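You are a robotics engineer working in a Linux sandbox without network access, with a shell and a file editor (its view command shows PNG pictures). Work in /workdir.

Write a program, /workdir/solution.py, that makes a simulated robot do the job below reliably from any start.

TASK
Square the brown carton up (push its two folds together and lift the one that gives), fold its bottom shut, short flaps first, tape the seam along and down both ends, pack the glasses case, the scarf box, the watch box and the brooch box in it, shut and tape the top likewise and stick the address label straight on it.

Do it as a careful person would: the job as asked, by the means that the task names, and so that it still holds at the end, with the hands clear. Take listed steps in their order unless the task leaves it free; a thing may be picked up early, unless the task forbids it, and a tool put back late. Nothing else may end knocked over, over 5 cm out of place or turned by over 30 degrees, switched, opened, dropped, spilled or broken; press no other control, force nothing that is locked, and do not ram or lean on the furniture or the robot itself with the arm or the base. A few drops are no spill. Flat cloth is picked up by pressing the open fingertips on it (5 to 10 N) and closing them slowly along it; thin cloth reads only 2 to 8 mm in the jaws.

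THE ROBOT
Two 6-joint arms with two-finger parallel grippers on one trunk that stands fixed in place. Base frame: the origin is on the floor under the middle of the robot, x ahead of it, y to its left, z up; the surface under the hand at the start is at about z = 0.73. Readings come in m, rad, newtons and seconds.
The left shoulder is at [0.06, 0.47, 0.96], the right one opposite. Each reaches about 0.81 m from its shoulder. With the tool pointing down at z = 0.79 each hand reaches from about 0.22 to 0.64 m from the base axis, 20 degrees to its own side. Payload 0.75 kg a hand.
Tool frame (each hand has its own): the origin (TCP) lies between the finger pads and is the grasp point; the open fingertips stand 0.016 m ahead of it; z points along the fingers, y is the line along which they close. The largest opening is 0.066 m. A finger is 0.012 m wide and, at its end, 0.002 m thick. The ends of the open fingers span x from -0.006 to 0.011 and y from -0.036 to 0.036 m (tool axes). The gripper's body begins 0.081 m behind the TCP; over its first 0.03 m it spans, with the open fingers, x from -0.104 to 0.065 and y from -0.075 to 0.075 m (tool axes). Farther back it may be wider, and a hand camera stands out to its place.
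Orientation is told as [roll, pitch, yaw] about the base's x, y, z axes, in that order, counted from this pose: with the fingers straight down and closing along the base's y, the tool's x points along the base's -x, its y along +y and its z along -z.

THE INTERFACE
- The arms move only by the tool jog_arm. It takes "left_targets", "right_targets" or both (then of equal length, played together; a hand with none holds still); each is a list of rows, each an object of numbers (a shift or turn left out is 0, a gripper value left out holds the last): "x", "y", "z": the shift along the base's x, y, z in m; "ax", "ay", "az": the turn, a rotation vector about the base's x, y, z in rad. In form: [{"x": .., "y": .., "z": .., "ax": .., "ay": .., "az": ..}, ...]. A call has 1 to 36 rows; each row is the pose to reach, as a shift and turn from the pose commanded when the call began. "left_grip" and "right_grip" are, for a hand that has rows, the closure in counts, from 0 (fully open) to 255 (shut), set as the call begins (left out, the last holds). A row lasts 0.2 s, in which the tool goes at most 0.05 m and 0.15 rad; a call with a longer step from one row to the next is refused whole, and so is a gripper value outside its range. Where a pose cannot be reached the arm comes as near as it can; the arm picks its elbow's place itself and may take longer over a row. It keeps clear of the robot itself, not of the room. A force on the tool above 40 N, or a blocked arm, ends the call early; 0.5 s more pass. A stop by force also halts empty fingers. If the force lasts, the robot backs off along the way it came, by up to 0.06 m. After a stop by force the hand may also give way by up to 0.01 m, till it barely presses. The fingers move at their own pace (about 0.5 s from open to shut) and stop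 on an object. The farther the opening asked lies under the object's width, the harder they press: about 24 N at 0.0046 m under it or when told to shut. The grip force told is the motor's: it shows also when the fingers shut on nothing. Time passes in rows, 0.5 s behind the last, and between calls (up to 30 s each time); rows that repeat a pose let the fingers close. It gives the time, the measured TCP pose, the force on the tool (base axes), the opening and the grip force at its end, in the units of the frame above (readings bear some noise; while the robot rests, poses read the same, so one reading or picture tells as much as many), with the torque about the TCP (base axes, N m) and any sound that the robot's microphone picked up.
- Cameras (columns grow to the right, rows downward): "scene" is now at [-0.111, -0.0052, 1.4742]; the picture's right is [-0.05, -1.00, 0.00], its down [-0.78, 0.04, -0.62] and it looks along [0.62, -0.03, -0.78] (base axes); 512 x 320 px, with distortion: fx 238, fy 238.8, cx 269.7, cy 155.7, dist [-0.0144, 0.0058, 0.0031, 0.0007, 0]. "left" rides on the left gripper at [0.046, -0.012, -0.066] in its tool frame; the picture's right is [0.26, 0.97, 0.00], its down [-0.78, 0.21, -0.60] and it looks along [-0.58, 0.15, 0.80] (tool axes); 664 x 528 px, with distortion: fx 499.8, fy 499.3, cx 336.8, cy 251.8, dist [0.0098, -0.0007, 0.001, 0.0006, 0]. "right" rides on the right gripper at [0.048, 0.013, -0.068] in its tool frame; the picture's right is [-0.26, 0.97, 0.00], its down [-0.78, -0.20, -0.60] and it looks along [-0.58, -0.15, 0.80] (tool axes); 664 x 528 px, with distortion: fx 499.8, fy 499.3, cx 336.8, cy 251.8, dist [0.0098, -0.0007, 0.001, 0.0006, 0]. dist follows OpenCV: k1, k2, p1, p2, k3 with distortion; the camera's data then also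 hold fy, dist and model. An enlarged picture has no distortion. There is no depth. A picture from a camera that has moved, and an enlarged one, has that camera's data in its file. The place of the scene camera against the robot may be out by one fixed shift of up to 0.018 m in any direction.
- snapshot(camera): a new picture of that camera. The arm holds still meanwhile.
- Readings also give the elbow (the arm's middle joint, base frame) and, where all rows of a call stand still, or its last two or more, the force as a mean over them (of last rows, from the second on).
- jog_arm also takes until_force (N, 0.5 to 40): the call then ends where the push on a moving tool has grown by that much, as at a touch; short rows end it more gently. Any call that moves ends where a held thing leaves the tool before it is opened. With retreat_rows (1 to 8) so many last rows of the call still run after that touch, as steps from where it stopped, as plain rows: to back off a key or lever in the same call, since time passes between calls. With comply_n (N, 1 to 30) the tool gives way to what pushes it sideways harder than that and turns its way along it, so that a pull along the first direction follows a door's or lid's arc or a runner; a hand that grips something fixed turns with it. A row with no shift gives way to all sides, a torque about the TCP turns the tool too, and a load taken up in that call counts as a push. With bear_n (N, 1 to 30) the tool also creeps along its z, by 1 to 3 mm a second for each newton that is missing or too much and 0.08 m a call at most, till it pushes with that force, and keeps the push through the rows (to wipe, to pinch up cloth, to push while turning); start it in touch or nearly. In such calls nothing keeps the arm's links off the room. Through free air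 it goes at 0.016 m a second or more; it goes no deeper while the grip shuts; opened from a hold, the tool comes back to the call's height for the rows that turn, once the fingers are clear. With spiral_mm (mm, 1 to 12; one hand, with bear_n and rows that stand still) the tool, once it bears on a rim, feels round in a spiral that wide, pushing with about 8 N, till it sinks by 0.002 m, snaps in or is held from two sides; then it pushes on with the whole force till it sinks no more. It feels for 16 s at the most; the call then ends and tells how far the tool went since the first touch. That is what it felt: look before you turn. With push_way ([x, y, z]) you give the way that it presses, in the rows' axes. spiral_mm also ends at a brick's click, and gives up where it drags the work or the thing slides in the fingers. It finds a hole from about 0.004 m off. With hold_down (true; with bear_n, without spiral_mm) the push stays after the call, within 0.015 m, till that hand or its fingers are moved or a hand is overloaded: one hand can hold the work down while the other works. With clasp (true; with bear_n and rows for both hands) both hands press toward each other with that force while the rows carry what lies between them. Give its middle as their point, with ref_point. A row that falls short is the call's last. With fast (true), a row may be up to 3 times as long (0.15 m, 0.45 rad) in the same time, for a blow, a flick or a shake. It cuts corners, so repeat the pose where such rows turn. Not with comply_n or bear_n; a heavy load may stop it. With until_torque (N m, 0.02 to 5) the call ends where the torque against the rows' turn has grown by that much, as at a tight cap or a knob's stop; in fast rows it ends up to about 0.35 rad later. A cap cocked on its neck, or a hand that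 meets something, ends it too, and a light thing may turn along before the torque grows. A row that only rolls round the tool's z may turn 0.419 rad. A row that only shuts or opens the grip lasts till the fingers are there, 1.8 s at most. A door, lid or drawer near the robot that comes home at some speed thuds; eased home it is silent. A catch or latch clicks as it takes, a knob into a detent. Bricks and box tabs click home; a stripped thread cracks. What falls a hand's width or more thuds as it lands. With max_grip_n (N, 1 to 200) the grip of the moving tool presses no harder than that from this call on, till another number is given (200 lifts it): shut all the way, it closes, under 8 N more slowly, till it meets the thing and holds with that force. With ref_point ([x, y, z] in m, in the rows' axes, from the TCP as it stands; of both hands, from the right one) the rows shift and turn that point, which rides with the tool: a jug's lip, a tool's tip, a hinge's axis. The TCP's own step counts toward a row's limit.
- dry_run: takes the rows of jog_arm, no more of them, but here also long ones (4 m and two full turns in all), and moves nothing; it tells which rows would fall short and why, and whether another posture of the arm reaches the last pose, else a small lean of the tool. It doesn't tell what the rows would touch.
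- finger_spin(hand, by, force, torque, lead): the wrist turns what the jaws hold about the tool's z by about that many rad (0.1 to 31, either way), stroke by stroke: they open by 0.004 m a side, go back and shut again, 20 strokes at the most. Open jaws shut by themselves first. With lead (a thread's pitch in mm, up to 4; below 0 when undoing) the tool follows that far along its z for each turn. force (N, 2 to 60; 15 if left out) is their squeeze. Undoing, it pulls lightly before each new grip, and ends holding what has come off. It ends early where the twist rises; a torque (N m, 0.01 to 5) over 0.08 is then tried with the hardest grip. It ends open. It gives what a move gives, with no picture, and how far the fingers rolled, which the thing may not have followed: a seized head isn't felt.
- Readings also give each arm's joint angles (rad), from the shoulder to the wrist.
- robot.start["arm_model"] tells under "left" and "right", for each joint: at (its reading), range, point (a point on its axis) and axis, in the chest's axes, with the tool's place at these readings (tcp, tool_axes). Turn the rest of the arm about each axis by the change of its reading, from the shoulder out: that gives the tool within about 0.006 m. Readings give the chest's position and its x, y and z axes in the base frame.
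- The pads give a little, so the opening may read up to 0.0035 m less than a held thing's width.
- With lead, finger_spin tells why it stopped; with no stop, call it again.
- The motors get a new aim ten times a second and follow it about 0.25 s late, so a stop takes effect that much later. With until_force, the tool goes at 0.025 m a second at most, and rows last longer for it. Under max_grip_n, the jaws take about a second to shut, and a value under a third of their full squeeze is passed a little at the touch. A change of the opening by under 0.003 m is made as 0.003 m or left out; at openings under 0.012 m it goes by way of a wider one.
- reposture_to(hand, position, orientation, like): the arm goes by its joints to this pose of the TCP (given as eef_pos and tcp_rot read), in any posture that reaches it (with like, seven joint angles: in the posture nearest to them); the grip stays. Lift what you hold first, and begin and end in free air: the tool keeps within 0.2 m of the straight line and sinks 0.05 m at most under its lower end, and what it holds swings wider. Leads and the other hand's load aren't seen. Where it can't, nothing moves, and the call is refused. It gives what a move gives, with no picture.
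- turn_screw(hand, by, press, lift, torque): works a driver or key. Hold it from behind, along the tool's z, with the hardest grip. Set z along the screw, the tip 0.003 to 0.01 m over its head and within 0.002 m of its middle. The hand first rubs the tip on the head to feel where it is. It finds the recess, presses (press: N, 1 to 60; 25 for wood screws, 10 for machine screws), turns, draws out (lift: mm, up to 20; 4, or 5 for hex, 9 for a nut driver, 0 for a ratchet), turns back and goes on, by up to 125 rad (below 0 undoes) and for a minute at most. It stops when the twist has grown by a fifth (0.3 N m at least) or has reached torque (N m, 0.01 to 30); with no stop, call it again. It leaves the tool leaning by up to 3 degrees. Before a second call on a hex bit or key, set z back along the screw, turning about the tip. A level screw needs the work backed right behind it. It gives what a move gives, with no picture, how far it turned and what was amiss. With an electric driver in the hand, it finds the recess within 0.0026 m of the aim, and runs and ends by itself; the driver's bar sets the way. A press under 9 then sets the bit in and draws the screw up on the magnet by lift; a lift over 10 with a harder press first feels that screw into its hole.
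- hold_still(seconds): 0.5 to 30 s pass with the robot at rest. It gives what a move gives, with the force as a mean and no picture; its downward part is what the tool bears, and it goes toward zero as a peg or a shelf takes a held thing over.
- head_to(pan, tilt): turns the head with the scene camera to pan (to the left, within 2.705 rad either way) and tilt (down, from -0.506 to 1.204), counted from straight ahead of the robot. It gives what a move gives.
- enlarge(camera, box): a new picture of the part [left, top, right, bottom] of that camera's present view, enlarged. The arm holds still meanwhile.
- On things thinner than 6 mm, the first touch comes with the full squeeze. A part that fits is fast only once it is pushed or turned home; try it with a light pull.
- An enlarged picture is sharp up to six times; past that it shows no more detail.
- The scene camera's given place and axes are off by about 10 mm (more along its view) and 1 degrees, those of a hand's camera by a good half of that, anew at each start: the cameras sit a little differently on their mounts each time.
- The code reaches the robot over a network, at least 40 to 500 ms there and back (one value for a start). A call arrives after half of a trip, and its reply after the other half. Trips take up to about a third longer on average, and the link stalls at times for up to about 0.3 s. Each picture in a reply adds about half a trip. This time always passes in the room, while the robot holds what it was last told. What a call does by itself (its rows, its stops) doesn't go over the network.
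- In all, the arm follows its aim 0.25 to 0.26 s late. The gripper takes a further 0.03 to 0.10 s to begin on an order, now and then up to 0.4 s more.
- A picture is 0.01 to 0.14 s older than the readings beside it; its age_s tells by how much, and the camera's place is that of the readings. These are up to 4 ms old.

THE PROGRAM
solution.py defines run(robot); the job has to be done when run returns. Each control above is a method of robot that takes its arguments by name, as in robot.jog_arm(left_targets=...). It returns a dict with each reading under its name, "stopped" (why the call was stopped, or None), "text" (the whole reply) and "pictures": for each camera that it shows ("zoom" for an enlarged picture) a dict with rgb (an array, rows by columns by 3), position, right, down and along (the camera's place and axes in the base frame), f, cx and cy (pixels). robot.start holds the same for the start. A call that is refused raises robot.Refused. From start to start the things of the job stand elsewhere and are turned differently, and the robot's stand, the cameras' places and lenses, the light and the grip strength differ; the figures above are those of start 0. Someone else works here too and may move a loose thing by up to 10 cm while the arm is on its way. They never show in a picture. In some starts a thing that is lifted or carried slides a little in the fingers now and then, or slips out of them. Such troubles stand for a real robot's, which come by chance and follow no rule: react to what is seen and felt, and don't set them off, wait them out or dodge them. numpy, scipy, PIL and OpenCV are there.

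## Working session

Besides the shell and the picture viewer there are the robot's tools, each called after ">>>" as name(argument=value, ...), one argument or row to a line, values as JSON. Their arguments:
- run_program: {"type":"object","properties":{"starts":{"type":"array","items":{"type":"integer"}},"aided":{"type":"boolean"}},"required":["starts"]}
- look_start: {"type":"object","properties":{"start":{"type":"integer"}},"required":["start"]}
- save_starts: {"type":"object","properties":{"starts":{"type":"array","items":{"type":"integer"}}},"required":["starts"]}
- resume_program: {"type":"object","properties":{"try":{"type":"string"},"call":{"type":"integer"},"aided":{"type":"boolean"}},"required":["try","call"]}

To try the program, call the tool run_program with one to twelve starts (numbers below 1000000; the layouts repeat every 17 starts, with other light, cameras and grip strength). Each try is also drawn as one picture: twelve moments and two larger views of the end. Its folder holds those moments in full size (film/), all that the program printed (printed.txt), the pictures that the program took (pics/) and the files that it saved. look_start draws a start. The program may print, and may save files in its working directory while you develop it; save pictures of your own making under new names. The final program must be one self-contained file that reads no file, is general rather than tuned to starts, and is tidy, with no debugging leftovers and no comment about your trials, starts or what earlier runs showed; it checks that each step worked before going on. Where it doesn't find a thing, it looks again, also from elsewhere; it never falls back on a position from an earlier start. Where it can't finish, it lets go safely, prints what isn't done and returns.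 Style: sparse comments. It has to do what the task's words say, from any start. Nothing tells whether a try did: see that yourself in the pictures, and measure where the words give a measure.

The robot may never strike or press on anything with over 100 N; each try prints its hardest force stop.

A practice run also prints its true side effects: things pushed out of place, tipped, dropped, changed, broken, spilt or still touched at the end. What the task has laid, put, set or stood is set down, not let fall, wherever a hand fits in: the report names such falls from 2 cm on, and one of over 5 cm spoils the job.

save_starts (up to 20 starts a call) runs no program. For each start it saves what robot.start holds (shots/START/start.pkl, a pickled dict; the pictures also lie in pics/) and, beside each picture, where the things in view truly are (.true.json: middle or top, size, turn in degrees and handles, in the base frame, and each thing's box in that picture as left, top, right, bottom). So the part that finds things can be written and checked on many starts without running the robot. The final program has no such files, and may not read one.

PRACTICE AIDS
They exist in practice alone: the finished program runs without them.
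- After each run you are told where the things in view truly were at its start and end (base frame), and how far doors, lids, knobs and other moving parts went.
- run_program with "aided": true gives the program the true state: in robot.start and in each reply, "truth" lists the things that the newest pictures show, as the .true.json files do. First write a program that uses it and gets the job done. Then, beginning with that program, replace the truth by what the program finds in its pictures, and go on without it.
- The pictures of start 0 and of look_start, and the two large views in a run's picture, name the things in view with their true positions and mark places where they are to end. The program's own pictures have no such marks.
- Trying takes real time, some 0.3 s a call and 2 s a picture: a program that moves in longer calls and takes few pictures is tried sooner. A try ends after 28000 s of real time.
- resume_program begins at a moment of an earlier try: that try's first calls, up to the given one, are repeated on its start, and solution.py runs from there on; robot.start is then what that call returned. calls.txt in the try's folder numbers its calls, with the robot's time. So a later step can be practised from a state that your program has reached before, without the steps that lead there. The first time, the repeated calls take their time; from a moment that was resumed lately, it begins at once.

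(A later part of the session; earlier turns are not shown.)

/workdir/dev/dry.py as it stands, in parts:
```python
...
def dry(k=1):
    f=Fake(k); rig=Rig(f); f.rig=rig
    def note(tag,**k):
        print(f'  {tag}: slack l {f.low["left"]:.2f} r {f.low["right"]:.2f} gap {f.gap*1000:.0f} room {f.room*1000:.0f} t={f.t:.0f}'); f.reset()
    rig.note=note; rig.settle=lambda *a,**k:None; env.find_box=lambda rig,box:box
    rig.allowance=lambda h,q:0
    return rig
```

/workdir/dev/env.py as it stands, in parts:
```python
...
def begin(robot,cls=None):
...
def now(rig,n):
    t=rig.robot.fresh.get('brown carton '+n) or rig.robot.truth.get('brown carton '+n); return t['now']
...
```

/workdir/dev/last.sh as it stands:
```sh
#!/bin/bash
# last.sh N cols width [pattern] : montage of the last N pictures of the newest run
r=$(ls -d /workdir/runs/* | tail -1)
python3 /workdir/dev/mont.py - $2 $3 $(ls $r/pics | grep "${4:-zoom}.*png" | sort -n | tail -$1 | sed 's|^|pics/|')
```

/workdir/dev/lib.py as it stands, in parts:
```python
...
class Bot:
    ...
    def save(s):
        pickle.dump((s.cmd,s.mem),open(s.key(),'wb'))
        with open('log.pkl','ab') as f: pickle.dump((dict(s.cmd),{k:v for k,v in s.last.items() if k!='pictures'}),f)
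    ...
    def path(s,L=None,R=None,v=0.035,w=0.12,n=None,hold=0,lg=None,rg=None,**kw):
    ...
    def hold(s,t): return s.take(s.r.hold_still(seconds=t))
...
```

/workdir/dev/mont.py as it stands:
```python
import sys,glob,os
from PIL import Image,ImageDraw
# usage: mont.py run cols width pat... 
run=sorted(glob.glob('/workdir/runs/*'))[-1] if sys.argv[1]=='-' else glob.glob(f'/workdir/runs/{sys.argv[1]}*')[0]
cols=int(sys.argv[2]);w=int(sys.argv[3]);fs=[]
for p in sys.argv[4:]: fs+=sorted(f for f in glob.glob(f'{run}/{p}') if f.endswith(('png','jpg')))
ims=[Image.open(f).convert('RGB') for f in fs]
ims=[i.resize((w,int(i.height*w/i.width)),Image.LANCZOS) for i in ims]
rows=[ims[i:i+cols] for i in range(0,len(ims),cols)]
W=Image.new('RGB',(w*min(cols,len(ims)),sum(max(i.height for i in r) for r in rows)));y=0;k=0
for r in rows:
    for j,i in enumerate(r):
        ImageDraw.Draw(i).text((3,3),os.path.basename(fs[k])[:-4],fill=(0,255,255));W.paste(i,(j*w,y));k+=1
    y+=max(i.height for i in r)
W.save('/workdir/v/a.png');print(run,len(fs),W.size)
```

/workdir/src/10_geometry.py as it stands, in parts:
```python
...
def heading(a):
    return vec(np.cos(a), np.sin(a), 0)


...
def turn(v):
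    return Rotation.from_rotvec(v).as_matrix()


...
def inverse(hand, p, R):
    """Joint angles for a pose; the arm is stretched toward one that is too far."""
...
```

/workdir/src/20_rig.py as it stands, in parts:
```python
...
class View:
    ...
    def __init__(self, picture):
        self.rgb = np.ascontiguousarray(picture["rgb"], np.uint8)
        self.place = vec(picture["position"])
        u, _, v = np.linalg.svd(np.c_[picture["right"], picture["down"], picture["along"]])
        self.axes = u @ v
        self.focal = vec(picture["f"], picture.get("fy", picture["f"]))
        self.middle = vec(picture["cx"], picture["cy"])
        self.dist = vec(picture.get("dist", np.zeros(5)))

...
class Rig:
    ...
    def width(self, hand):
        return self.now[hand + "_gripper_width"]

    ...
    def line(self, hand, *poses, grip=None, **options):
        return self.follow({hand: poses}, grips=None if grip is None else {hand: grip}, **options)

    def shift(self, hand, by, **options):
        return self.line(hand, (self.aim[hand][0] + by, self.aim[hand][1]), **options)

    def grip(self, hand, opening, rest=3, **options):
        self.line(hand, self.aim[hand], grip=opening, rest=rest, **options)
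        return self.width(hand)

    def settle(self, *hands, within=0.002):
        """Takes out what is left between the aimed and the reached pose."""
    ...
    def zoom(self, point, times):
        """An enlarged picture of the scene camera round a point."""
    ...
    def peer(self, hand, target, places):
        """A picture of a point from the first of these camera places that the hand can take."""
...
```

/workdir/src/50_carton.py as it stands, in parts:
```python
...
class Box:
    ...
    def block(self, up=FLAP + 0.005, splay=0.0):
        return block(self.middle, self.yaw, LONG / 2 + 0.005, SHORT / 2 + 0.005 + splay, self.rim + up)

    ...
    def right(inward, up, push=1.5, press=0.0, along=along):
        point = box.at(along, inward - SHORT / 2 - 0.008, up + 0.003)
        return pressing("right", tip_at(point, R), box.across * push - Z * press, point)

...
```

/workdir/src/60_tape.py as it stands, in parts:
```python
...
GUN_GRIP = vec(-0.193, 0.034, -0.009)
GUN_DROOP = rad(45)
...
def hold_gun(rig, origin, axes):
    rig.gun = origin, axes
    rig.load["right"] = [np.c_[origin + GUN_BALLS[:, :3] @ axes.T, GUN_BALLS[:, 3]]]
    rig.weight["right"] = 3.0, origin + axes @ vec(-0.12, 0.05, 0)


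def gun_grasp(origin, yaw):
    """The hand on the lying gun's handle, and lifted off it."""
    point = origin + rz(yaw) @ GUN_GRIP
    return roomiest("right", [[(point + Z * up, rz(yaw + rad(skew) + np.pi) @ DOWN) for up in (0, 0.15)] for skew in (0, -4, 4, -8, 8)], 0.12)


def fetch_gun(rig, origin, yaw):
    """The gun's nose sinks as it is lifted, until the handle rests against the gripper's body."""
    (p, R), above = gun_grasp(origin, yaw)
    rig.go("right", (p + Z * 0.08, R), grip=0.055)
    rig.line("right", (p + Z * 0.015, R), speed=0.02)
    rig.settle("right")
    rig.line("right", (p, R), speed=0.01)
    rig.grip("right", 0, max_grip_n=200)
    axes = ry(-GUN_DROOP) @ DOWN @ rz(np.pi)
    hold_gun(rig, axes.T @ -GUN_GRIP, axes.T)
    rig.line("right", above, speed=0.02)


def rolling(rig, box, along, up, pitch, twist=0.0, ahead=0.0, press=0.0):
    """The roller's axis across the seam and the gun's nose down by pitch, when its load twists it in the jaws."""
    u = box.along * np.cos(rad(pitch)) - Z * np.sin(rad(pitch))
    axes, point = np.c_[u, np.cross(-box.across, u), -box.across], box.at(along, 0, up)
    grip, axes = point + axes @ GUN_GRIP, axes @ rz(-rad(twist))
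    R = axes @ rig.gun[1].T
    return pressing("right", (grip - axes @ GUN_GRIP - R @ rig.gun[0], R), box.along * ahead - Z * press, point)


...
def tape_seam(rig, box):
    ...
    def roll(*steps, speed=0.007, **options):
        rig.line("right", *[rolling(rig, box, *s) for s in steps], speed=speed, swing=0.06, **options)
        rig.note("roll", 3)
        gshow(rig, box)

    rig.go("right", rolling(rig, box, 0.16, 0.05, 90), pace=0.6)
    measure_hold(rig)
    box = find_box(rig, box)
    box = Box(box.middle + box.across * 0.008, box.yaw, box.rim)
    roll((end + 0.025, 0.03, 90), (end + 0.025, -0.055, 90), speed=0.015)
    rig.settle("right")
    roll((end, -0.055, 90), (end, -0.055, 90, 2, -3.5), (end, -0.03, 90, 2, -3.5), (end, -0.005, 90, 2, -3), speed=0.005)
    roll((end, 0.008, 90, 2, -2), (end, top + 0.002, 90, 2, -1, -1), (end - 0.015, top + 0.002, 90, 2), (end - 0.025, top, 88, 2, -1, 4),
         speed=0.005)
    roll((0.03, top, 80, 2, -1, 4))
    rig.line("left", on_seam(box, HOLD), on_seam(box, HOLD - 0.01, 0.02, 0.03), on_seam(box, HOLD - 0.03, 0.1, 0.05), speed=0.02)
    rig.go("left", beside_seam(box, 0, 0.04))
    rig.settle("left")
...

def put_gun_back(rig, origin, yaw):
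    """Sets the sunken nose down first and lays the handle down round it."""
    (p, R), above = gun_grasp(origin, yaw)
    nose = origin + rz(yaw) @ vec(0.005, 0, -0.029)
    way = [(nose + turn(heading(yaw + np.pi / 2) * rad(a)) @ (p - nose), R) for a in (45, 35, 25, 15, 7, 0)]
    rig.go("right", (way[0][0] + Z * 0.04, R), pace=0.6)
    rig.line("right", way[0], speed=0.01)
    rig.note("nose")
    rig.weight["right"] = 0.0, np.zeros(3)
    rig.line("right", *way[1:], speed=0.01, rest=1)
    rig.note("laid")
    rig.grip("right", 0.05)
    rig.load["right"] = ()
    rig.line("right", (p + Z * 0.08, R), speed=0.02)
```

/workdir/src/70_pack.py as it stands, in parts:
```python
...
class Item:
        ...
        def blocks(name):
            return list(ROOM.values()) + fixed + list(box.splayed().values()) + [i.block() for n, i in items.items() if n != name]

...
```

View /workdir/v/a.png

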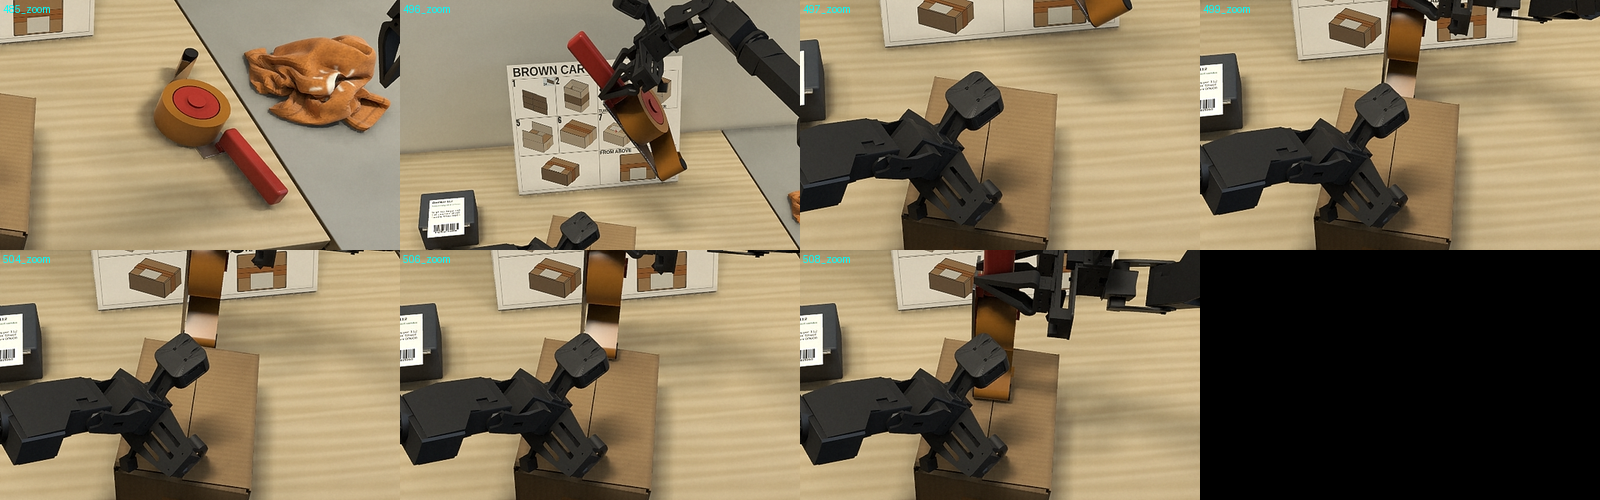

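```bash
cd /workdir && for r in 041 042 043 044; do echo == $r; grep -E "heard|gun " runs/${r}_start1/printed.txt | cut -c1-110; done; cat > dev/t5.py <<'E'
from dry import *
rig=dry(); axes=ry(-GUN_DROOP)@DOWN@rz(np.pi); hold_gun(rig,axes.T@-GUN_GRIP,axes.T)
E=LONG/2+BOARD+ROLLER; T=BOARD+ROLLER
K=[(E+.025,-.05,90),(E,-.05,90,2,-3.5),(.03,T,80,2,-1,4),(-.03,T,60,2,-1,4),(-.1,T,35,2,-1,4),(-E-.012,T,30,3),(-E,-.05,30,-1,4,1),(-E,-.05,50,-2,4,1)]
for rim in (.833,.917):
  for yaw in (-18,-24):
    box=Box((.403,-.161),rad(yaw),rim); print(rim,yaw)
    for k in K: print('  ',k,inverse('right',*rolling(rig,box,*k)).round(2))
E
cd dev; python3 t5.py; python3 -c "
import pickle,glob,os
f=max(glob.glob('/workdir/state/*.pkl'),key=os.path.getmtime)
import sys; sys.path.insert(0,'/workdir/dev')
from env import *
print(pickle.load(open(f,'rb'))[0]['offset'])"
```

```text
== 041
   gun touch roller [135.  -1. -62.] pitch 89 w [ 0.02 -1.   -0.  ] inhand [152.  12. 127.] [-2.1 45.2 -5.1]
   [129]>> heard: rip
   gun up roller [136.   2.  -6.] pitch 89 w [ 0.04 -1.   -0.02] inhand [149.   8. 127.] [-2.5 46.  -5.8]
   gun e1 roller [136.  -2.  -1.] pitch 89 w [ 0.03 -1.   -0.  ] inhand [150.   9. 128.] [-2.4 45.7 -5.7]
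   gun e2 roller [134.  -3.   3.] pitch 90 w [ 0.01 -1.   -0.  ] inhand [150.  10. 128.] [-2.3 45.9 -5.5]
   gun e3 roller [131.  -3.   7.] pitch 90 w [ 0.01 -1.   -0.  ] inhand [148.  11. 128.] [-2.3 46.3 -5.3]
   gun e4 roller [128.  -4.   8.] pitch 89 w [ 0.01 -1.    0.01] inhand [150.  12. 128.] [-2.1 45.8 -5. ]
   [140]>> heard: rip
   gun e5 roller [128.  -5.   9.] pitch 86 w [ 0.01 -1.   -0.01] inhand [148.  11. 129.] [-2.2 46.6 -5.2]
   [142]>> heard: rip
   gun e6 roller [87. -4. 16.] pitch 85 w [ 0.   -1.    0.01] inhand [151.  13. 126.] [-2.  45.1 -4.8]
   [144]>> heard: rip
   gun top roller [56. -4. 15.] pitch 80 w [-0.   -1.    0.01] inhand [150.  13. 126.] [-2.  45.3 -4.7]
   [146]>> heard: rip
   gun top roller [27. -7. 15.] pitch 80 w [ 0.   -1.    0.03] inhand [153.  13. 125.] [-1.8 44.5 -4.5]
== 042
   [133]>> heard: rip
   gun e roller [118.   4.  15.] pitch 87 w [-0. -1.  0.] inhand [149.  11. 127.] [-2.3 45.8 -5.3]
   [135]>> heard: rip, rip
   gun top roller [23.  6. 15.] pitch 81 w [-0. -1.  0.] inhand [150.  14. 127.] [-1.9 45.6 -4.5]
   [141]>> heard: rip, rip, rip, rip, rip
   gun top roller [-97.   2.  15.] pitch 33 w [ 0.02 -1.    0.03] inhand [152.  12. 127.] [-2.4 45.4 -5.8]
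   [145]>> heard: rip
   gun edge roller [-115.    4.   15.] pitch 24 w [-0.02 -1.    0.  ] inhand [153.  17. 127.] [-1.7 45.1 -4.1]
   [147]>> heard: rip
   gun down roller [-98.   5.  14.] pitch 18 w [-0.02 -1.    0.04] inhand [154.  13. 126.] [-2.2 44.8 -5.4]
   gun down roller [-90.  -2.  13.] pitch 12 w [-0.04 -0.99  0.09] inhand [161.   2. 118.] [-3.  41.8 -8. ]
   gun cut roller [-72.  -3.  14.] pitch 26 w [-0.03 -1.    0.09] inhand [162.  -3. 115.] [-3.4 40.7 -9.3]
   gun cut roller [-52.  -2.  15.] pitch 36 w [-0.   -1.    0.09] inhand [162.  -7. 112.] [ -3.8  40.1 -10.4]
   gun cut roller [-35. -11.  13.] pitch 45 w [ 0.02 -0.99  0.13] inhand [167. -16. 103.] [ -4.4  36.8 -13.1]
== 043
   [146]>> heard: rip
   gun edge roller [-149.    4.  -16.] pitch 33 w [-0.01 -1.    0.  ] inhand [153.  37. 124.] [ 0.6 44.9  1.5]
   [148]>> heard: rip
   gun in roller [-139.    4.  -19.] pitch 35 w [-0.02 -1.   -0.01] inhand [152.  46. 123.] [ 1.8 45.   4.3]
   gun down roller [-139.    0.  -40.] pitch 35 w [-0.04 -1.   -0.  ] inhand [153.  47. 121.] [ 1.8 44.6  4.3]
   gun down roller [-138.   -1.  -57.] pitch 35 w [-0.04 -1.   -0.  ] inhand [153.  47. 121.] [ 1.8 44.5  4.4]
   gun down roller [-138.   -0.  -71.] pitch 35 w [-0.03 -1.    0.  ] inhand [153.  46. 122.] [ 1.6 44.6  4. ]
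   [157]>> heard: snap
   gun cut roller [-137.    2.  -63.] pitch 48 w [-0.02 -1.   -0.  ] inhand [153.  45. 122.] [ 1.6 44.7  3.9]
   gun cut roller [-148.    5.  -56.] pitch 61 w [-0.01 -1.    0.  ] inhand [153.  47. 119.] [ 1.8 44.   4.5]
   gun cut roller [-161.    4.  -48.] pitch 75 w [ 0. -1.  0.] inhand [155.  49. 116.] [ 2.  42.9  5. ]
   gun cut roller [-197.   -6.  -61.] pitch 77 w [-0.01 -1.    0.05] inhand [155.  48. 117.] [ 1.8 43.   4.6]
   gun cut roller [-237.   -5.  -36.] pitch 77 w [-0.01 -1.    0.05] inhand [155.  49. 116.] [ 1.9 42.8  4.8]
   gun cut roller [-238.   -5.   95.] pitch 77 w [-0.02 -1.    0.05] inhand [156.  48. 115.] [ 1.8 42.9  4.5]
== 044
   [159]>> heard: snap
MARK gun back call 171 t=371.2
0.833 -18
   (0.161, -0.05, 90) [ 0.25  0.56  1.23  0.78  1.02 -1.32]
   (0.136, -0.05, 90, 2, -3.5) [ 0.29  0.5   1.34  0.82  1.03 -1.28]
   (0.03, 0.016, 80, 2, -1, 4) [ 0.53  0.04  1.79  0.64  0.75 -1.14]
   (-0.03, 0.016, 60, 2, -1, 4) [ 1.02 -0.2   2.16 -0.42  0.36 -0.07]
   (-0.1, 0.016, 35, 2, -1, 4) [ 1.69  0.    2.25 -1.43  0.92  1.06]
   (-0.14800000000000002, 0.016, 30, 3) [ 1.86  0.14  2.15 -1.42  1.12  1.06]
   (-0.136, -0.05, 30, -1, 4, 1) [ 1.82  0.33  2.22 -1.57  1.15  1.28]
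   (-0.136, -0.05, 50, -2, 4, 1) [ 1.58  0.01  2.3  -1.51  0.78  1.16]
0.833 -24
   (0.161, -0.05, 90) [ 0.23  0.48  1.37  0.78  0.92 -1.29]
   (0.136, -0.05, 90, 2, -3.5) [ 0.28  0.43  1.46  0.83  0.93 -1.25]
   (0.03, 0.016, 80, 2, -1, 4) [ 0.56  0.01  1.83  0.55  0.67 -0.97]
   (-0.03, 0.016, 60, 2, -1, 4) [ 1.08 -0.15  2.11 -0.67  0.44  0.26]
   (-0.1, 0.016, 35, 2, -1, 4) [ 1.67  0.11  2.1  -1.36  1.    1.03]
   (-0.14800000000000002, 0.016, 30, 3) [ 1.82  0.25  1.98 -1.36  1.18  1.01]
   (-0.136, -0.05, 30, -1, 4, 1) [ 1.78  0.42  2.05 -1.48  1.19  1.19]
   (-0.136, -0.05, 50, -2, 4, 1) [ 1.58  0.12  2.17 -1.41  0.87  1.12]
0.917 -18
   (0.161, -0.05, 90) [ 0.25  0.53  1.    0.69  1.22 -1.12]
   (0.136, -0.05, 90, 2, -3.5) [ 0.29  0.46  1.12  0.74  1.22 -1.08]
   (0.03, 0.016, 80, 2, -1, 4) [ 0.53  0.01  1.55  0.51  0.98 -0.94]
   (-0.03, 0.016, 60, 2, -1, 4) [ 1.02 -0.26  1.93 -0.23  0.64 -0.29]
   (-0.1, 0.016, 35, 2, -1, 4) [ 1.69 -0.14  2.1  -1.21  0.99  0.7 ]
   (-0.14800000000000002, 0.016, 30, 3) [ 1.86 -0.02  2.02 -1.3   1.18  0.75]
   (-0.136, -0.05, 30, -1, 4, 1) [ 1.82  0.11  2.16 -1.45  1.17  0.97]
   (-0.136, -0.05, 50, -2, 4, 1) [ 1.58 -0.16  2.16 -1.22  0.85  0.73]
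0.917 -24
   (0.161, -0.05, 90) [ 0.23  0.43  1.16  0.68  1.11 -1.09]
   (0.136, -0.05, 90, 2, -3.5) [ 0.28  0.37  1.26  0.73  1.12 -1.04]
   (0.03, 0.016, 80, 2, -1, 4) [ 0.56 -0.02  1.58  0.42  0.92 -0.79]
   (-0.03, 0.016, 60, 2, -1, 4) [ 1.08 -0.22  1.88 -0.41  0.69 -0.04]
   (-0.1, 0.016, 35, 2, -1, 4) [ 1.67 -0.02  1.96 -1.19  1.07  0.71]
   (-0.14800000000000002, 0.016, 30, 3) [ 1.82  0.11  1.86 -1.27  1.24  0.73]
   (-0.136, -0.05, 30, -1, 4, 1) [ 1.78  0.22  1.99 -1.39  1.23  0.93]
   (-0.136, -0.05, 50, -2, 4, 1) [ 1.58 -0.04  2.03 -1.2   0.95  0.76]
{'left': array([ 0.015,  0.003,  0.003, -0.038, -0.001, -0.099]), 'right': array([-0.026, -0.008,  0.013,  0.081, -0.008, -0.058])}
```

```bash
cd /workdir && sed -n '416,432p' runs/060_start1/calls.txt | cut -c1-220; ls runs/060_start1; grep -n -i "grip\|w=" runs/037_start1/printed.txt | head -8 | cut -c1-200; sed -n '112,122p' runs/037_start1/calls.txt | cut -c1-200
```

```text
416 919.1 s jog_arm
417 919.5 s enlarge
418 924.9 s jog_arm
419 926.2 s jog_arm
420 927.8 s jog_arm
421 929.1 s jog_arm
422 930.4 s jog_arm
423 932.4 s jog_arm
424 934.9 s jog_arm
425 943.0 s jog_arm
426 950.3 s jog_arm
427 950.6 s enlarge
428 951.2 s enlarge
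429 956.0 s jog_arm
430 956.4 s enlarge
431 957.8 s jog_arm
432 959.1 s jog_arm
calls.txt
film
film.png
pics
printed.txt
solution.py
2:[113] r p=[ 0.399 -0.592 0.897] e=[-2 0 -3] er=[ 0 0 -0] F=[ 0 -0 -7] w=0.0217
6:[120] r p=[ 0.595 -0.277 1.158] e=[ 3 -2 3] er=[ 0 -1 -0] F=[ 9 2 -1] w=0.0217
112 252.1 s jog_arm
113 254.6 s jog_arm
114 254.9 s snapshot
115 261.2 s jog_arm
116 265.1 s jog_arm
117 266.3 s jog_arm
118 267.6 s jog_arm
119 268.8 s jog_arm
120 269.2 s enlarge
121 269.7 s snapshot
122 271.3 s hold_still
```

```bash
cd /workdir
python3 - <<'E'
from PIL import Image,ImageDraw
W=Image.new('RGB',(512*4,250*5))
for k in range(17):
    im=Image.open(f'/workdir/shots/{k}/pics/000_scene.png').convert('RGB').crop((0,30,512,280)); ImageDraw.Draw(im).text((3,3),str(k),fill='cyan'); W.paste(im,(k%4*512,k//4*250))
W.save('/workdir/v/a.png')
E
```

```text
(no output)
```

View /workdir/v/a.png

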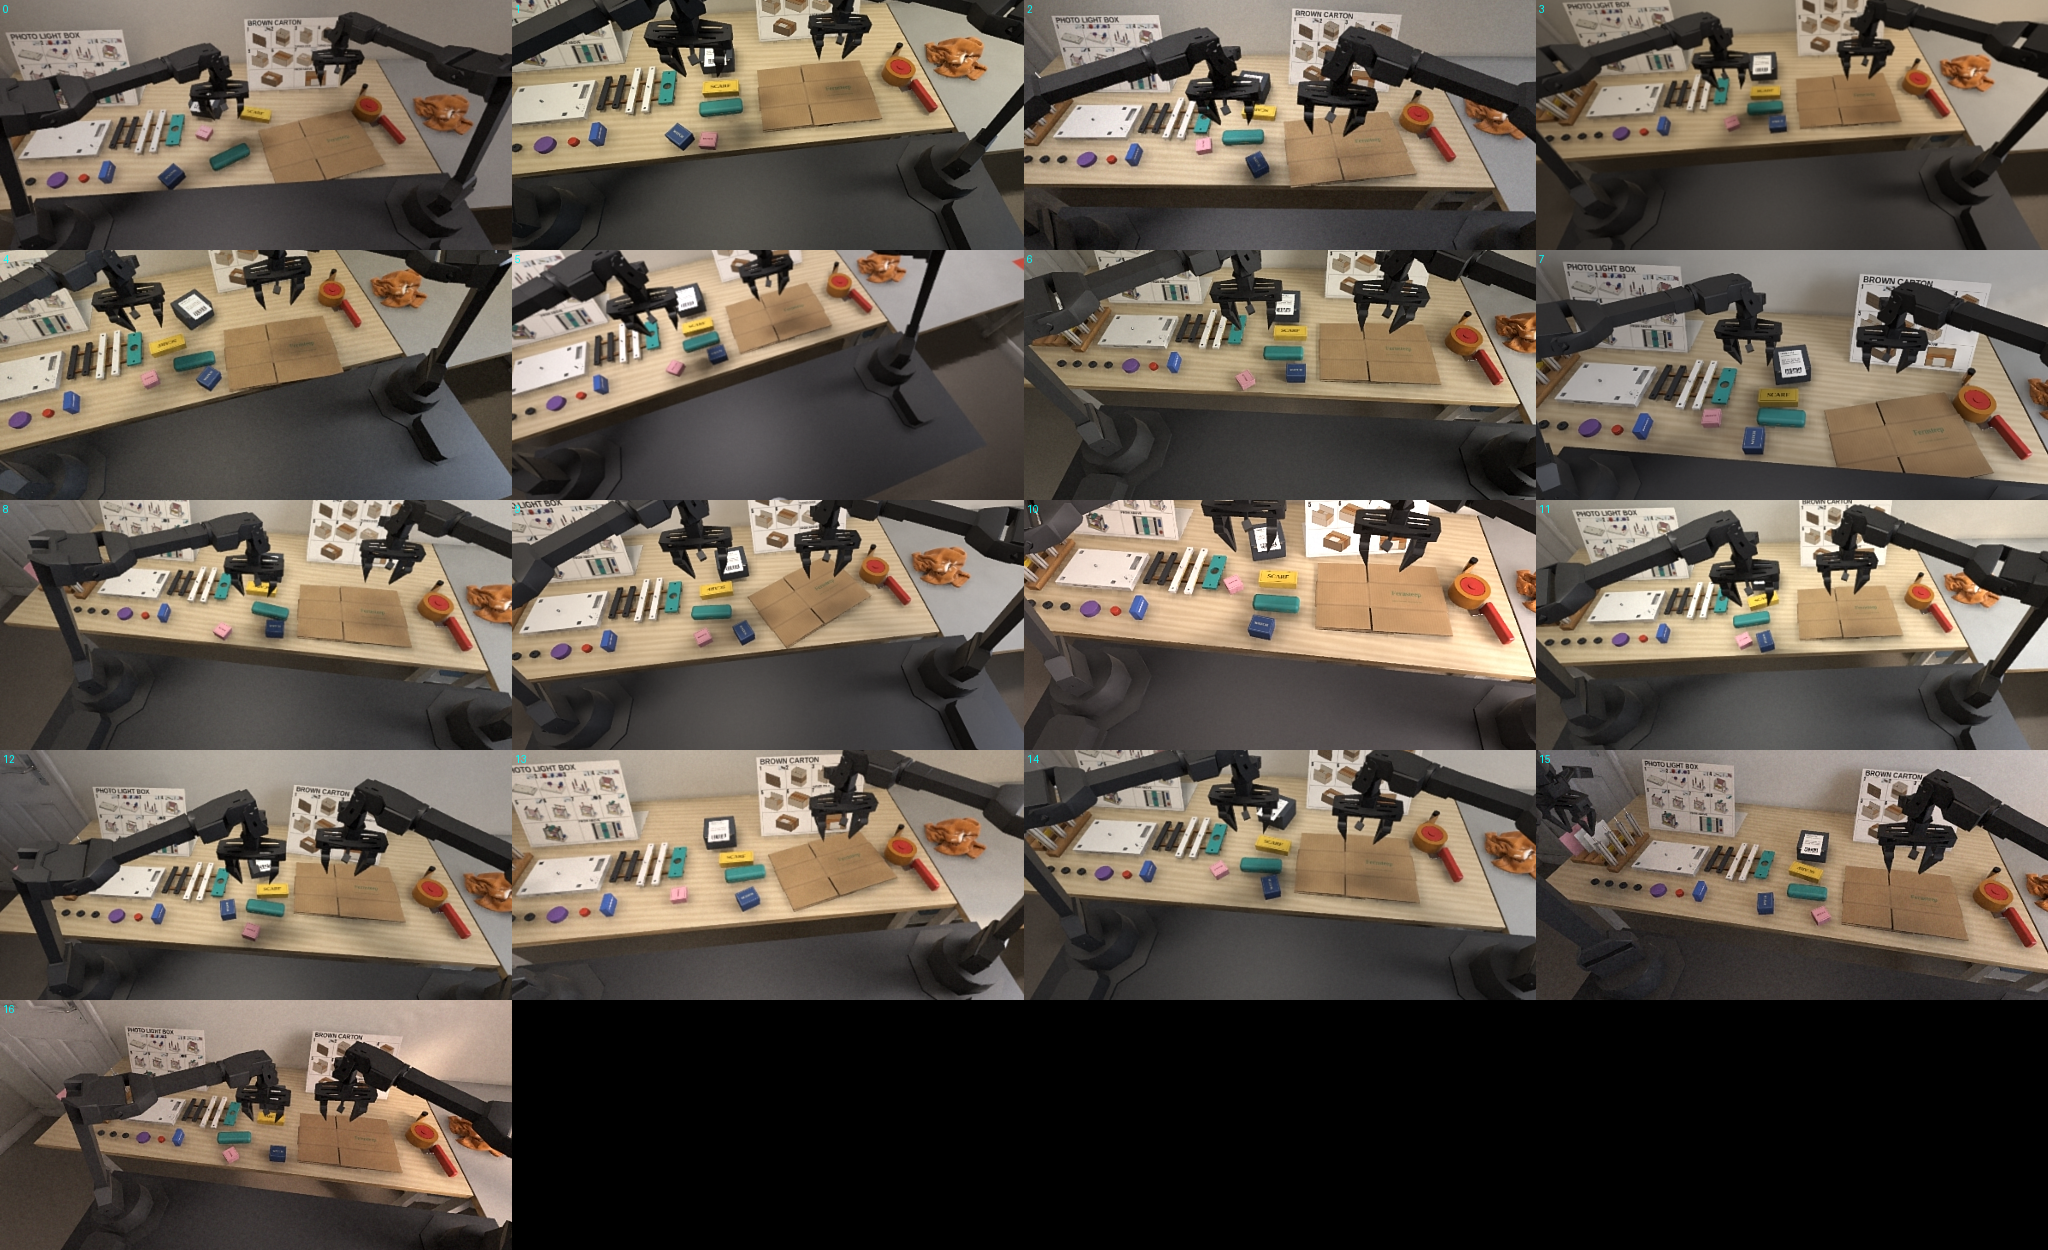

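```bash
cd /workdir && python3 - <<'E'
import json
for k in range(17):
    d=json.load(open(f'/workdir/shots/{k}/pics/000_scene.json')); print(k,[round(x,2) for x in d['position']],round(d['f']),end=' | ')
s=open('src/60_tape.py').read()
a=s.index('def fetch_gun'); b=s.index('def rolling')
s=s[:a]+'''def gun_arc(origin, yaw):
    """The hand on the gun's handle, from lying flat to raised about the nose, and lifted off."""
    (p, R), _ = gun_grasp(origin, yaw)
    nose = origin + rz(yaw) @ vec(0.005, 0, -0.029)
    way = [(nose + turn(heading(yaw + np.pi / 2) * rad(a)) @ (p - nose), R) for a in (0, 7, 15, 25, 35, 45)]
    return way + [(way[-1][0] + Z * 0.04, R)]


def fetch_gun(rig, origin, yaw):
    """In a light grip the gun's nose stays down as the handle is raised, until the handle rests against the gripper's body."""
    way = gun_arc(origin, yaw)
    p, R = way[0]
    rig.go("right", (p + Z * 0.08, R), grip=0.055)
    rig.line("right", (p + Z * 0.015, R), speed=0.02)
    rig.settle("right")
    rig.line("right", way[0], speed=0.01)
    rig.grip("right", 0, rest=6, max_grip_n=12)
    print(rig.now["right_grip_force"], rig.width("right"))
    rig.weight["right"] = 1.5, np.zeros(3)
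    rig.line("right", *way[1:-1], (way[-2][0] + Z * 0.008, R), speed=0.012)
    rig.grip("right", 0, rest=6, max_grip_n=200)
    print(rig.now["right_grip_force"], rig.width("right"))
    axes = ry(-GUN_DROOP) @ DOWN @ rz(np.pi)
    hold_gun(rig, axes.T @ -GUN_GRIP, axes.T)
    rig.line("right", way[-1], speed=0.02)


'''+s[b:]
a=s.index('def put_gun_back')
s=s[:a]+'''def put_gun_back(rig, origin, yaw):
    """Sets the sunken nose down first and lays the handle down round it."""
    way = gun_arc(origin, yaw)[::-1]
    rig.go("right", way[0], pace=0.6)
    rig.line("right", way[1], speed=0.01)
    rig.weight["right"] = 0.0, np.zeros(3)
    rig.line("right", *way[2:], speed=0.01, rest=1, max_grip_n=12)
    rig.grip("right", 0.05, max_grip_n=200)
    rig.load["right"] = ()
    rig.shift("right", Z * 0.08, speed=0.02)
'''
s=s.replace('''    box = Box(box.middle + box.across * 0.008, box.yaw, box.rim)
''','''    box = Box(box.middle + box.across * BIAS, box.yaw, box.rim)
''')
open('src/60_tape.py','w').write(s)
E
echo "BIAS=0.006" >> dev/env.py
```

```text
0 [-0.11, -0.01, 1.47] 238 | 1 [-0.12, -0.01, 1.46] 256 | 2 [-0.11, 0.0, 1.48] 262 | 3 [-0.12, -0.01, 1.47] 227 | 4 [-0.13, -0.02, 1.46] 241 | 5 [-0.13, -0.03, 1.46] 213 | 6 [-0.12, 0.01, 1.47] 256 | 7 [-0.11, 0.01, 1.48] 285 | 8 [-0.12, 0.01, 1.47] 234 | 9 [-0.12, -0.01, 1.46] 235 | 10 [-0.12, 0.01, 1.47] 283 | 11 [-0.11, -0.01, 1.47] 234 | 12 [-0.11, 0.01, 1.48] 234 | 13 [-0.11, -0.01, 1.47] 257 | 14 [-0.12, 0.01, 1.47] 257 | 15 [-0.11, 0.01, 1.48] 254 | 16 [-0.11, 0.01, 1.48] 210 | 
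```

>>> resume_program(
  try="059_start1",
  call=415,
  aided=true,
)

```text
start 1: the program ran to its end; ended at 1059 s after 54 calls; force stops 0; side effects: none; picture: runs/061_start1/film.png
truly, at the start (base frame, m): brown carton middle [0.437, -0.145, 0.732], turned -90.0 degrees; glasses case middle [0.403, 0.105, 0.748], turned -89.0 degrees; brown carton inside top [0.392, -0.145, 0.818], turned -90.0 degrees; scarf box middle [0.487, 0.105, 0.745], turned -92.0 degrees; watch box middle [0.303, 0.233, 0.75], turned -132.0 degrees; brooch box middle [0.282, 0.145, 0.744], turned -100.0 degrees; address label middle [0.6, 0.115, 0.805], turned -90.0 degrees; brown carton back bottom flap middle [0.343, -0.315, 0.742], turned to 0.0 degrees (shut 90.0, open 0.0); brown carton back wall middle [0.437, -0.315, 0.742], turned to 178.0 degrees (shut 90.0, open 0.0); brown carton front bottom flap middle [0.343, -0.145, 0.732], turned to 0.0 degrees (shut 90.0, open 0.0); brown carton left bottom flap middle [0.347, -0.11, 0.739], turned to 0.0 degrees (shut 90.0, open 0.0); brown carton left wall middle [0.437, -0.11, 0.739], turned to 2.0 degrees (shut 90.0, open 0.0); brown carton back top flap middle [0.531, -0.315, 0.742], turned to 0.0 degrees (shut 90.0, open 0.0); brown carton front top flap middle [0.531, -0.145, 0.732], turned to 0.0 degrees (shut 90.0, open 0.0); brown carton left top flap middle [0.527, -0.11, 0.739], turned to 0.0 degrees (shut 90.0, open 0.0); red tape gun middle [0.451, -0.566, 0.759], turned 10.0 degrees
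truly, at the end (base frame, m): brown carton middle [0.374, -0.242, 0.782], turned 163.0 degrees; address label middle [0.6, 0.115, 0.805], turned -90.0 degrees; battery pack middle [0.342, 0.49, 0.753], turned -86.0 degrees; purple turntable middle [0.332, 0.655, 0.739], turned -90.0 degrees; red tape gun middle [0.462, -0.574, 0.759], turned 9.0 degrees; side rail middle [0.517, 0.512, 0.747], turned -90.0 degrees; side rail middle [0.517, 0.462, 0.747], turned -90.0 degrees; light bar middle [0.517, 0.411, 0.752], turned 0.0 degrees; bar rest middle [0.517, 0.4, 0.736], turned -90.0 degrees; light bar middle [0.517, 0.359, 0.752], turned 0.0 degrees; orange t-shirt middle [0.54, -0.809, 0.76], its own corners (two of the hem, then the upper outer ends) [[0.554, -0.843, 0.737], [0.557, -0.816, 0.731], [0.625, -0.751, 0.731], [0.439, -0.837, 0.731]], the middle of its top edge [0.522, -0.765, 0.732], 21% lying open; phone bridge middle [0.517, 0.295, 0.747], turned -90.0 degrees
truly, parts that move: brown carton back bottom flap turns from 90 (shut) to 0 (open) degrees: 0 at the start, 0 to 0 on the way, 0 at the end; brown carton back wall turns from 90 (shut) to 0 (open) degrees: 178 at the start, 87.9 to 178 on the way, 88 at the end; brown carton front bottom flap turns from 90 (shut) to 0 (open) degrees: 0 at the start, 0 to 0 on the way, 0 at the end; brown carton left bottom flap turns from 90 (shut) to 0 (open) degrees: 0 at the start, 0 to 89.7 on the way, 89.7 at the end; brown carton left wall turns from 90 (shut) to 0 (open) degrees: 2 at the start, 2 to 92.1 on the way, 92 at the end; brown carton back top flap turns from 90 (shut) to 0 (open) degrees: 0 at the start, 0 to 90.3 on the way, 90.3 at the end; brown carton front top flap turns from 90 (shut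) to 0 (open) degrees: 0 at the start, 0 to 90.3 on the way, 90.2 at the end; brown carton left top flap turns from 90 (shut) to 0 (open) degrees: 0 at the start, 0 to 90 on the way, 90 at the end
resumed, mismatch 0.2
(array([ 0.603, -0.596,  0.759]), np.float64(0.17453292519943295))
9.4 0.022
32.0 0.0209
roll: c=[ 0.403 -0.16   0.782] long=[ 0.95 -0.31  0.  ] up=[-0. -0.  1.] wall 92 B 90 ? ? ? T 90 90 90 90
   gun  roller [158.   3. -54.] pitch 91 w [-0.01 -1.    0.  ] inhand [150.  19. 126.] [-1.3 45.6 -3.1]
   [435]>> heard: rip, snap, rip, rip
roll: c=[ 0.403 -0.16   0.782] long=[ 0.95 -0.31  0.  ] up=[-0. -0.  1.] wall 92 B 90 ? ? ? T 90 90 90 90
   gun  roller [135.  -1.   2.] pitch 90 w [ 0.04 -1.   -0.01] inhand [151.  14. 124.] [-1.8 45.2 -4.4]
   [437]>> heard: rip
roll: c=[ 0.403 -0.16   0.782] long=[ 0.95 -0.31  0.  ] up=[-0. -0.  1.] wall 92 B 90 ? ? ? T 90 90 90 90
   gun  roller [100.  -3.  15.] pitch 91 w [ 0.01 -1.    0.01] inhand [150.  17. 126.] [-1.5 45.8 -3.5]
   [439]>> heard: snap
roll: c=[ 0.403 -0.16   0.782] long=[ 0.95 -0.31  0.  ] up=[-0. -0.  1.] wall 92 B 90 ? ? ? T 90 90 90 90
   gun  roller [19. -4. 15.] pitch 82 w [ 0.   -1.    0.01] inhand [151.  16. 125.] [-1.6 45.6 -3.8]
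   [447]>> heard: rip, rip, rip, rip
   [448]>> heard: rip
roll: c=[ 0.403 -0.16   0.782] long=[ 0.95 -0.31 -0.  ] up=[-0. -0.  1.] wall 92 B ? ? ? ? T 90 90 90 90
   gun  roller [-106.   -1.   14.] pitch 37 w [ 0.01 -1.    0.02] inhand [153.  19. 125.] [-1.6 45.1 -3.8]
   [450]>> heard: rip
roll: c=[ 0.403 -0.16   0.782] long=[ 0.95 -0.31 -0.  ] up=[-0. -0.  1.] wall 92 B ? ? ? ? T 90 90 90 90
   gun  roller [-138.  -12.  -13.] pitch 35 w [-0.07 -1.    0.02] inhand [160.  43. 114.] [ 1.3 41.7  3.3]
roll: c=[ 0.403 -0.159  0.782] long=[ 0.95 -0.31  0.  ] up=[-0. -0.  1.] wall 92 B ? ? ? ? T 90 90 90 90
   gun  roller [-139.  -13.  -62.] pitch 36 w [-0.08 -1.    0.01] inhand [159.  45. 115.] [ 1.5 42.2  3.9]
   [454]>> heard: snap
roll: c=[ 0.403 -0.159  0.782] long=[ 0.95 -0.31  0.  ] up=[-0. -0.  1.] wall 92 B ? ? ? ? T 90 90 90 90
   gun  roller [-141.  -16.  -54.] pitch 54 w [-0.07 -1.    0.04] inhand [160.  46. 112.] [ 1.5 41.5  3.8]
roll: c=[ 0.402 -0.159  0.782] long=[ 0.95 -0.31  0.  ] up=[0. 0. 1.] wall 92 B ? ? ? ? T 90 90 90 90
   gun  roller [-207.  -11.   55.] pitch 57 w [-0.04 -1.    0.04] inhand [159.  45. 111.] [ 1.4 41.6  3.7]
MARK top taped call 459 t=1025.3
MARK gun back call 469 t=1058.7
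```

```bash
cd /workdir && dev/last.sh 12 4 400
```

```text
/workdir/runs/061_start1 12 (1600, 750)
```

View /workdir/v/a.png

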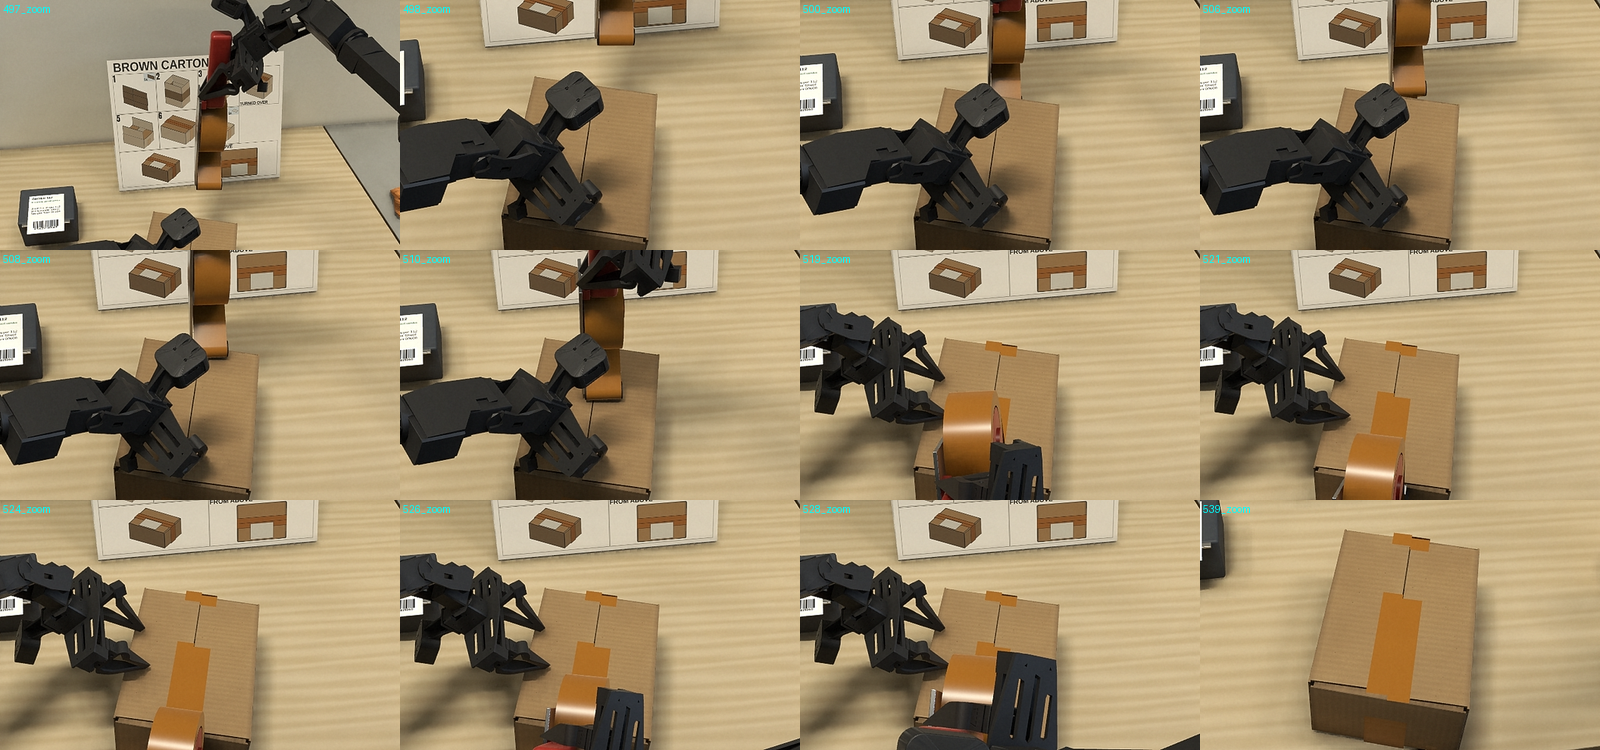

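```bash
cd /workdir && ls runs/061_start1/film | tail -4; python3 - <<'E'
from PIL import Image
import glob
a=Image.open('runs/061_start1/pics/539_zoom.png'); print(a.size)
f=Image.open('runs/061_start1/film.png'); print(f.size)
W=Image.new('RGB',(1600,640)); W.paste(a.resize((1024,640)).crop((220,0,820,640)),(0,0))
w,h=f.size; W.paste(f.crop((0,h-h*2//5,w,h)).resize((1000,int(1000*(h*2//5)/w))),(600,0)); W.save('v/a.png')
E
```

```text
08_1014s.png
09_1014s.png
10_1059s.png
11_1059s.png
(512, 320)
(1280, 1000)
```

View /workdir/v/a.png

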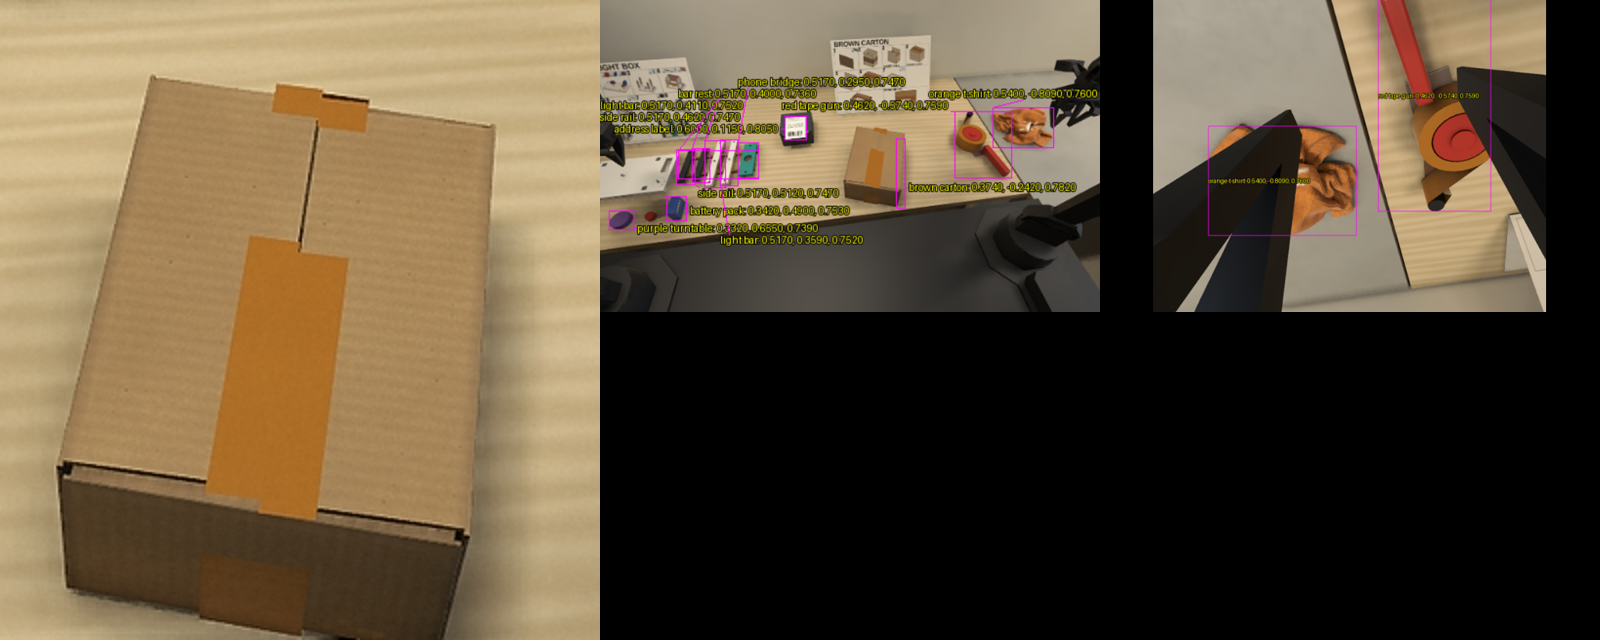

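```bash
cd /workdir
cat > dev/step.py <<'E'
from env import *
def run(robot):
    rig=begin(robot); rig.verbose=0
    rig.zoom(vec(.58,.115,.79),6)
    rig.zoom(vec(.8,-.3,.80),6)
    t=vec(.56,.115,.80)
    rig.blocks['clutter'][5]=0.76; rig.blocks['feeder']=block((.626,.115),0,.06,.06,.81)
    rig.peer('left',t,[vec(.47,.25,.86),vec(.45,.25,.9)])
    rig.peer('left',t,[vec(.40,.14,.85),vec(.40,.14,.9)])
    print({k:v for k,v in rig.robot.truth.items() if 'label' in k})
E
```

```text
(no output)
```

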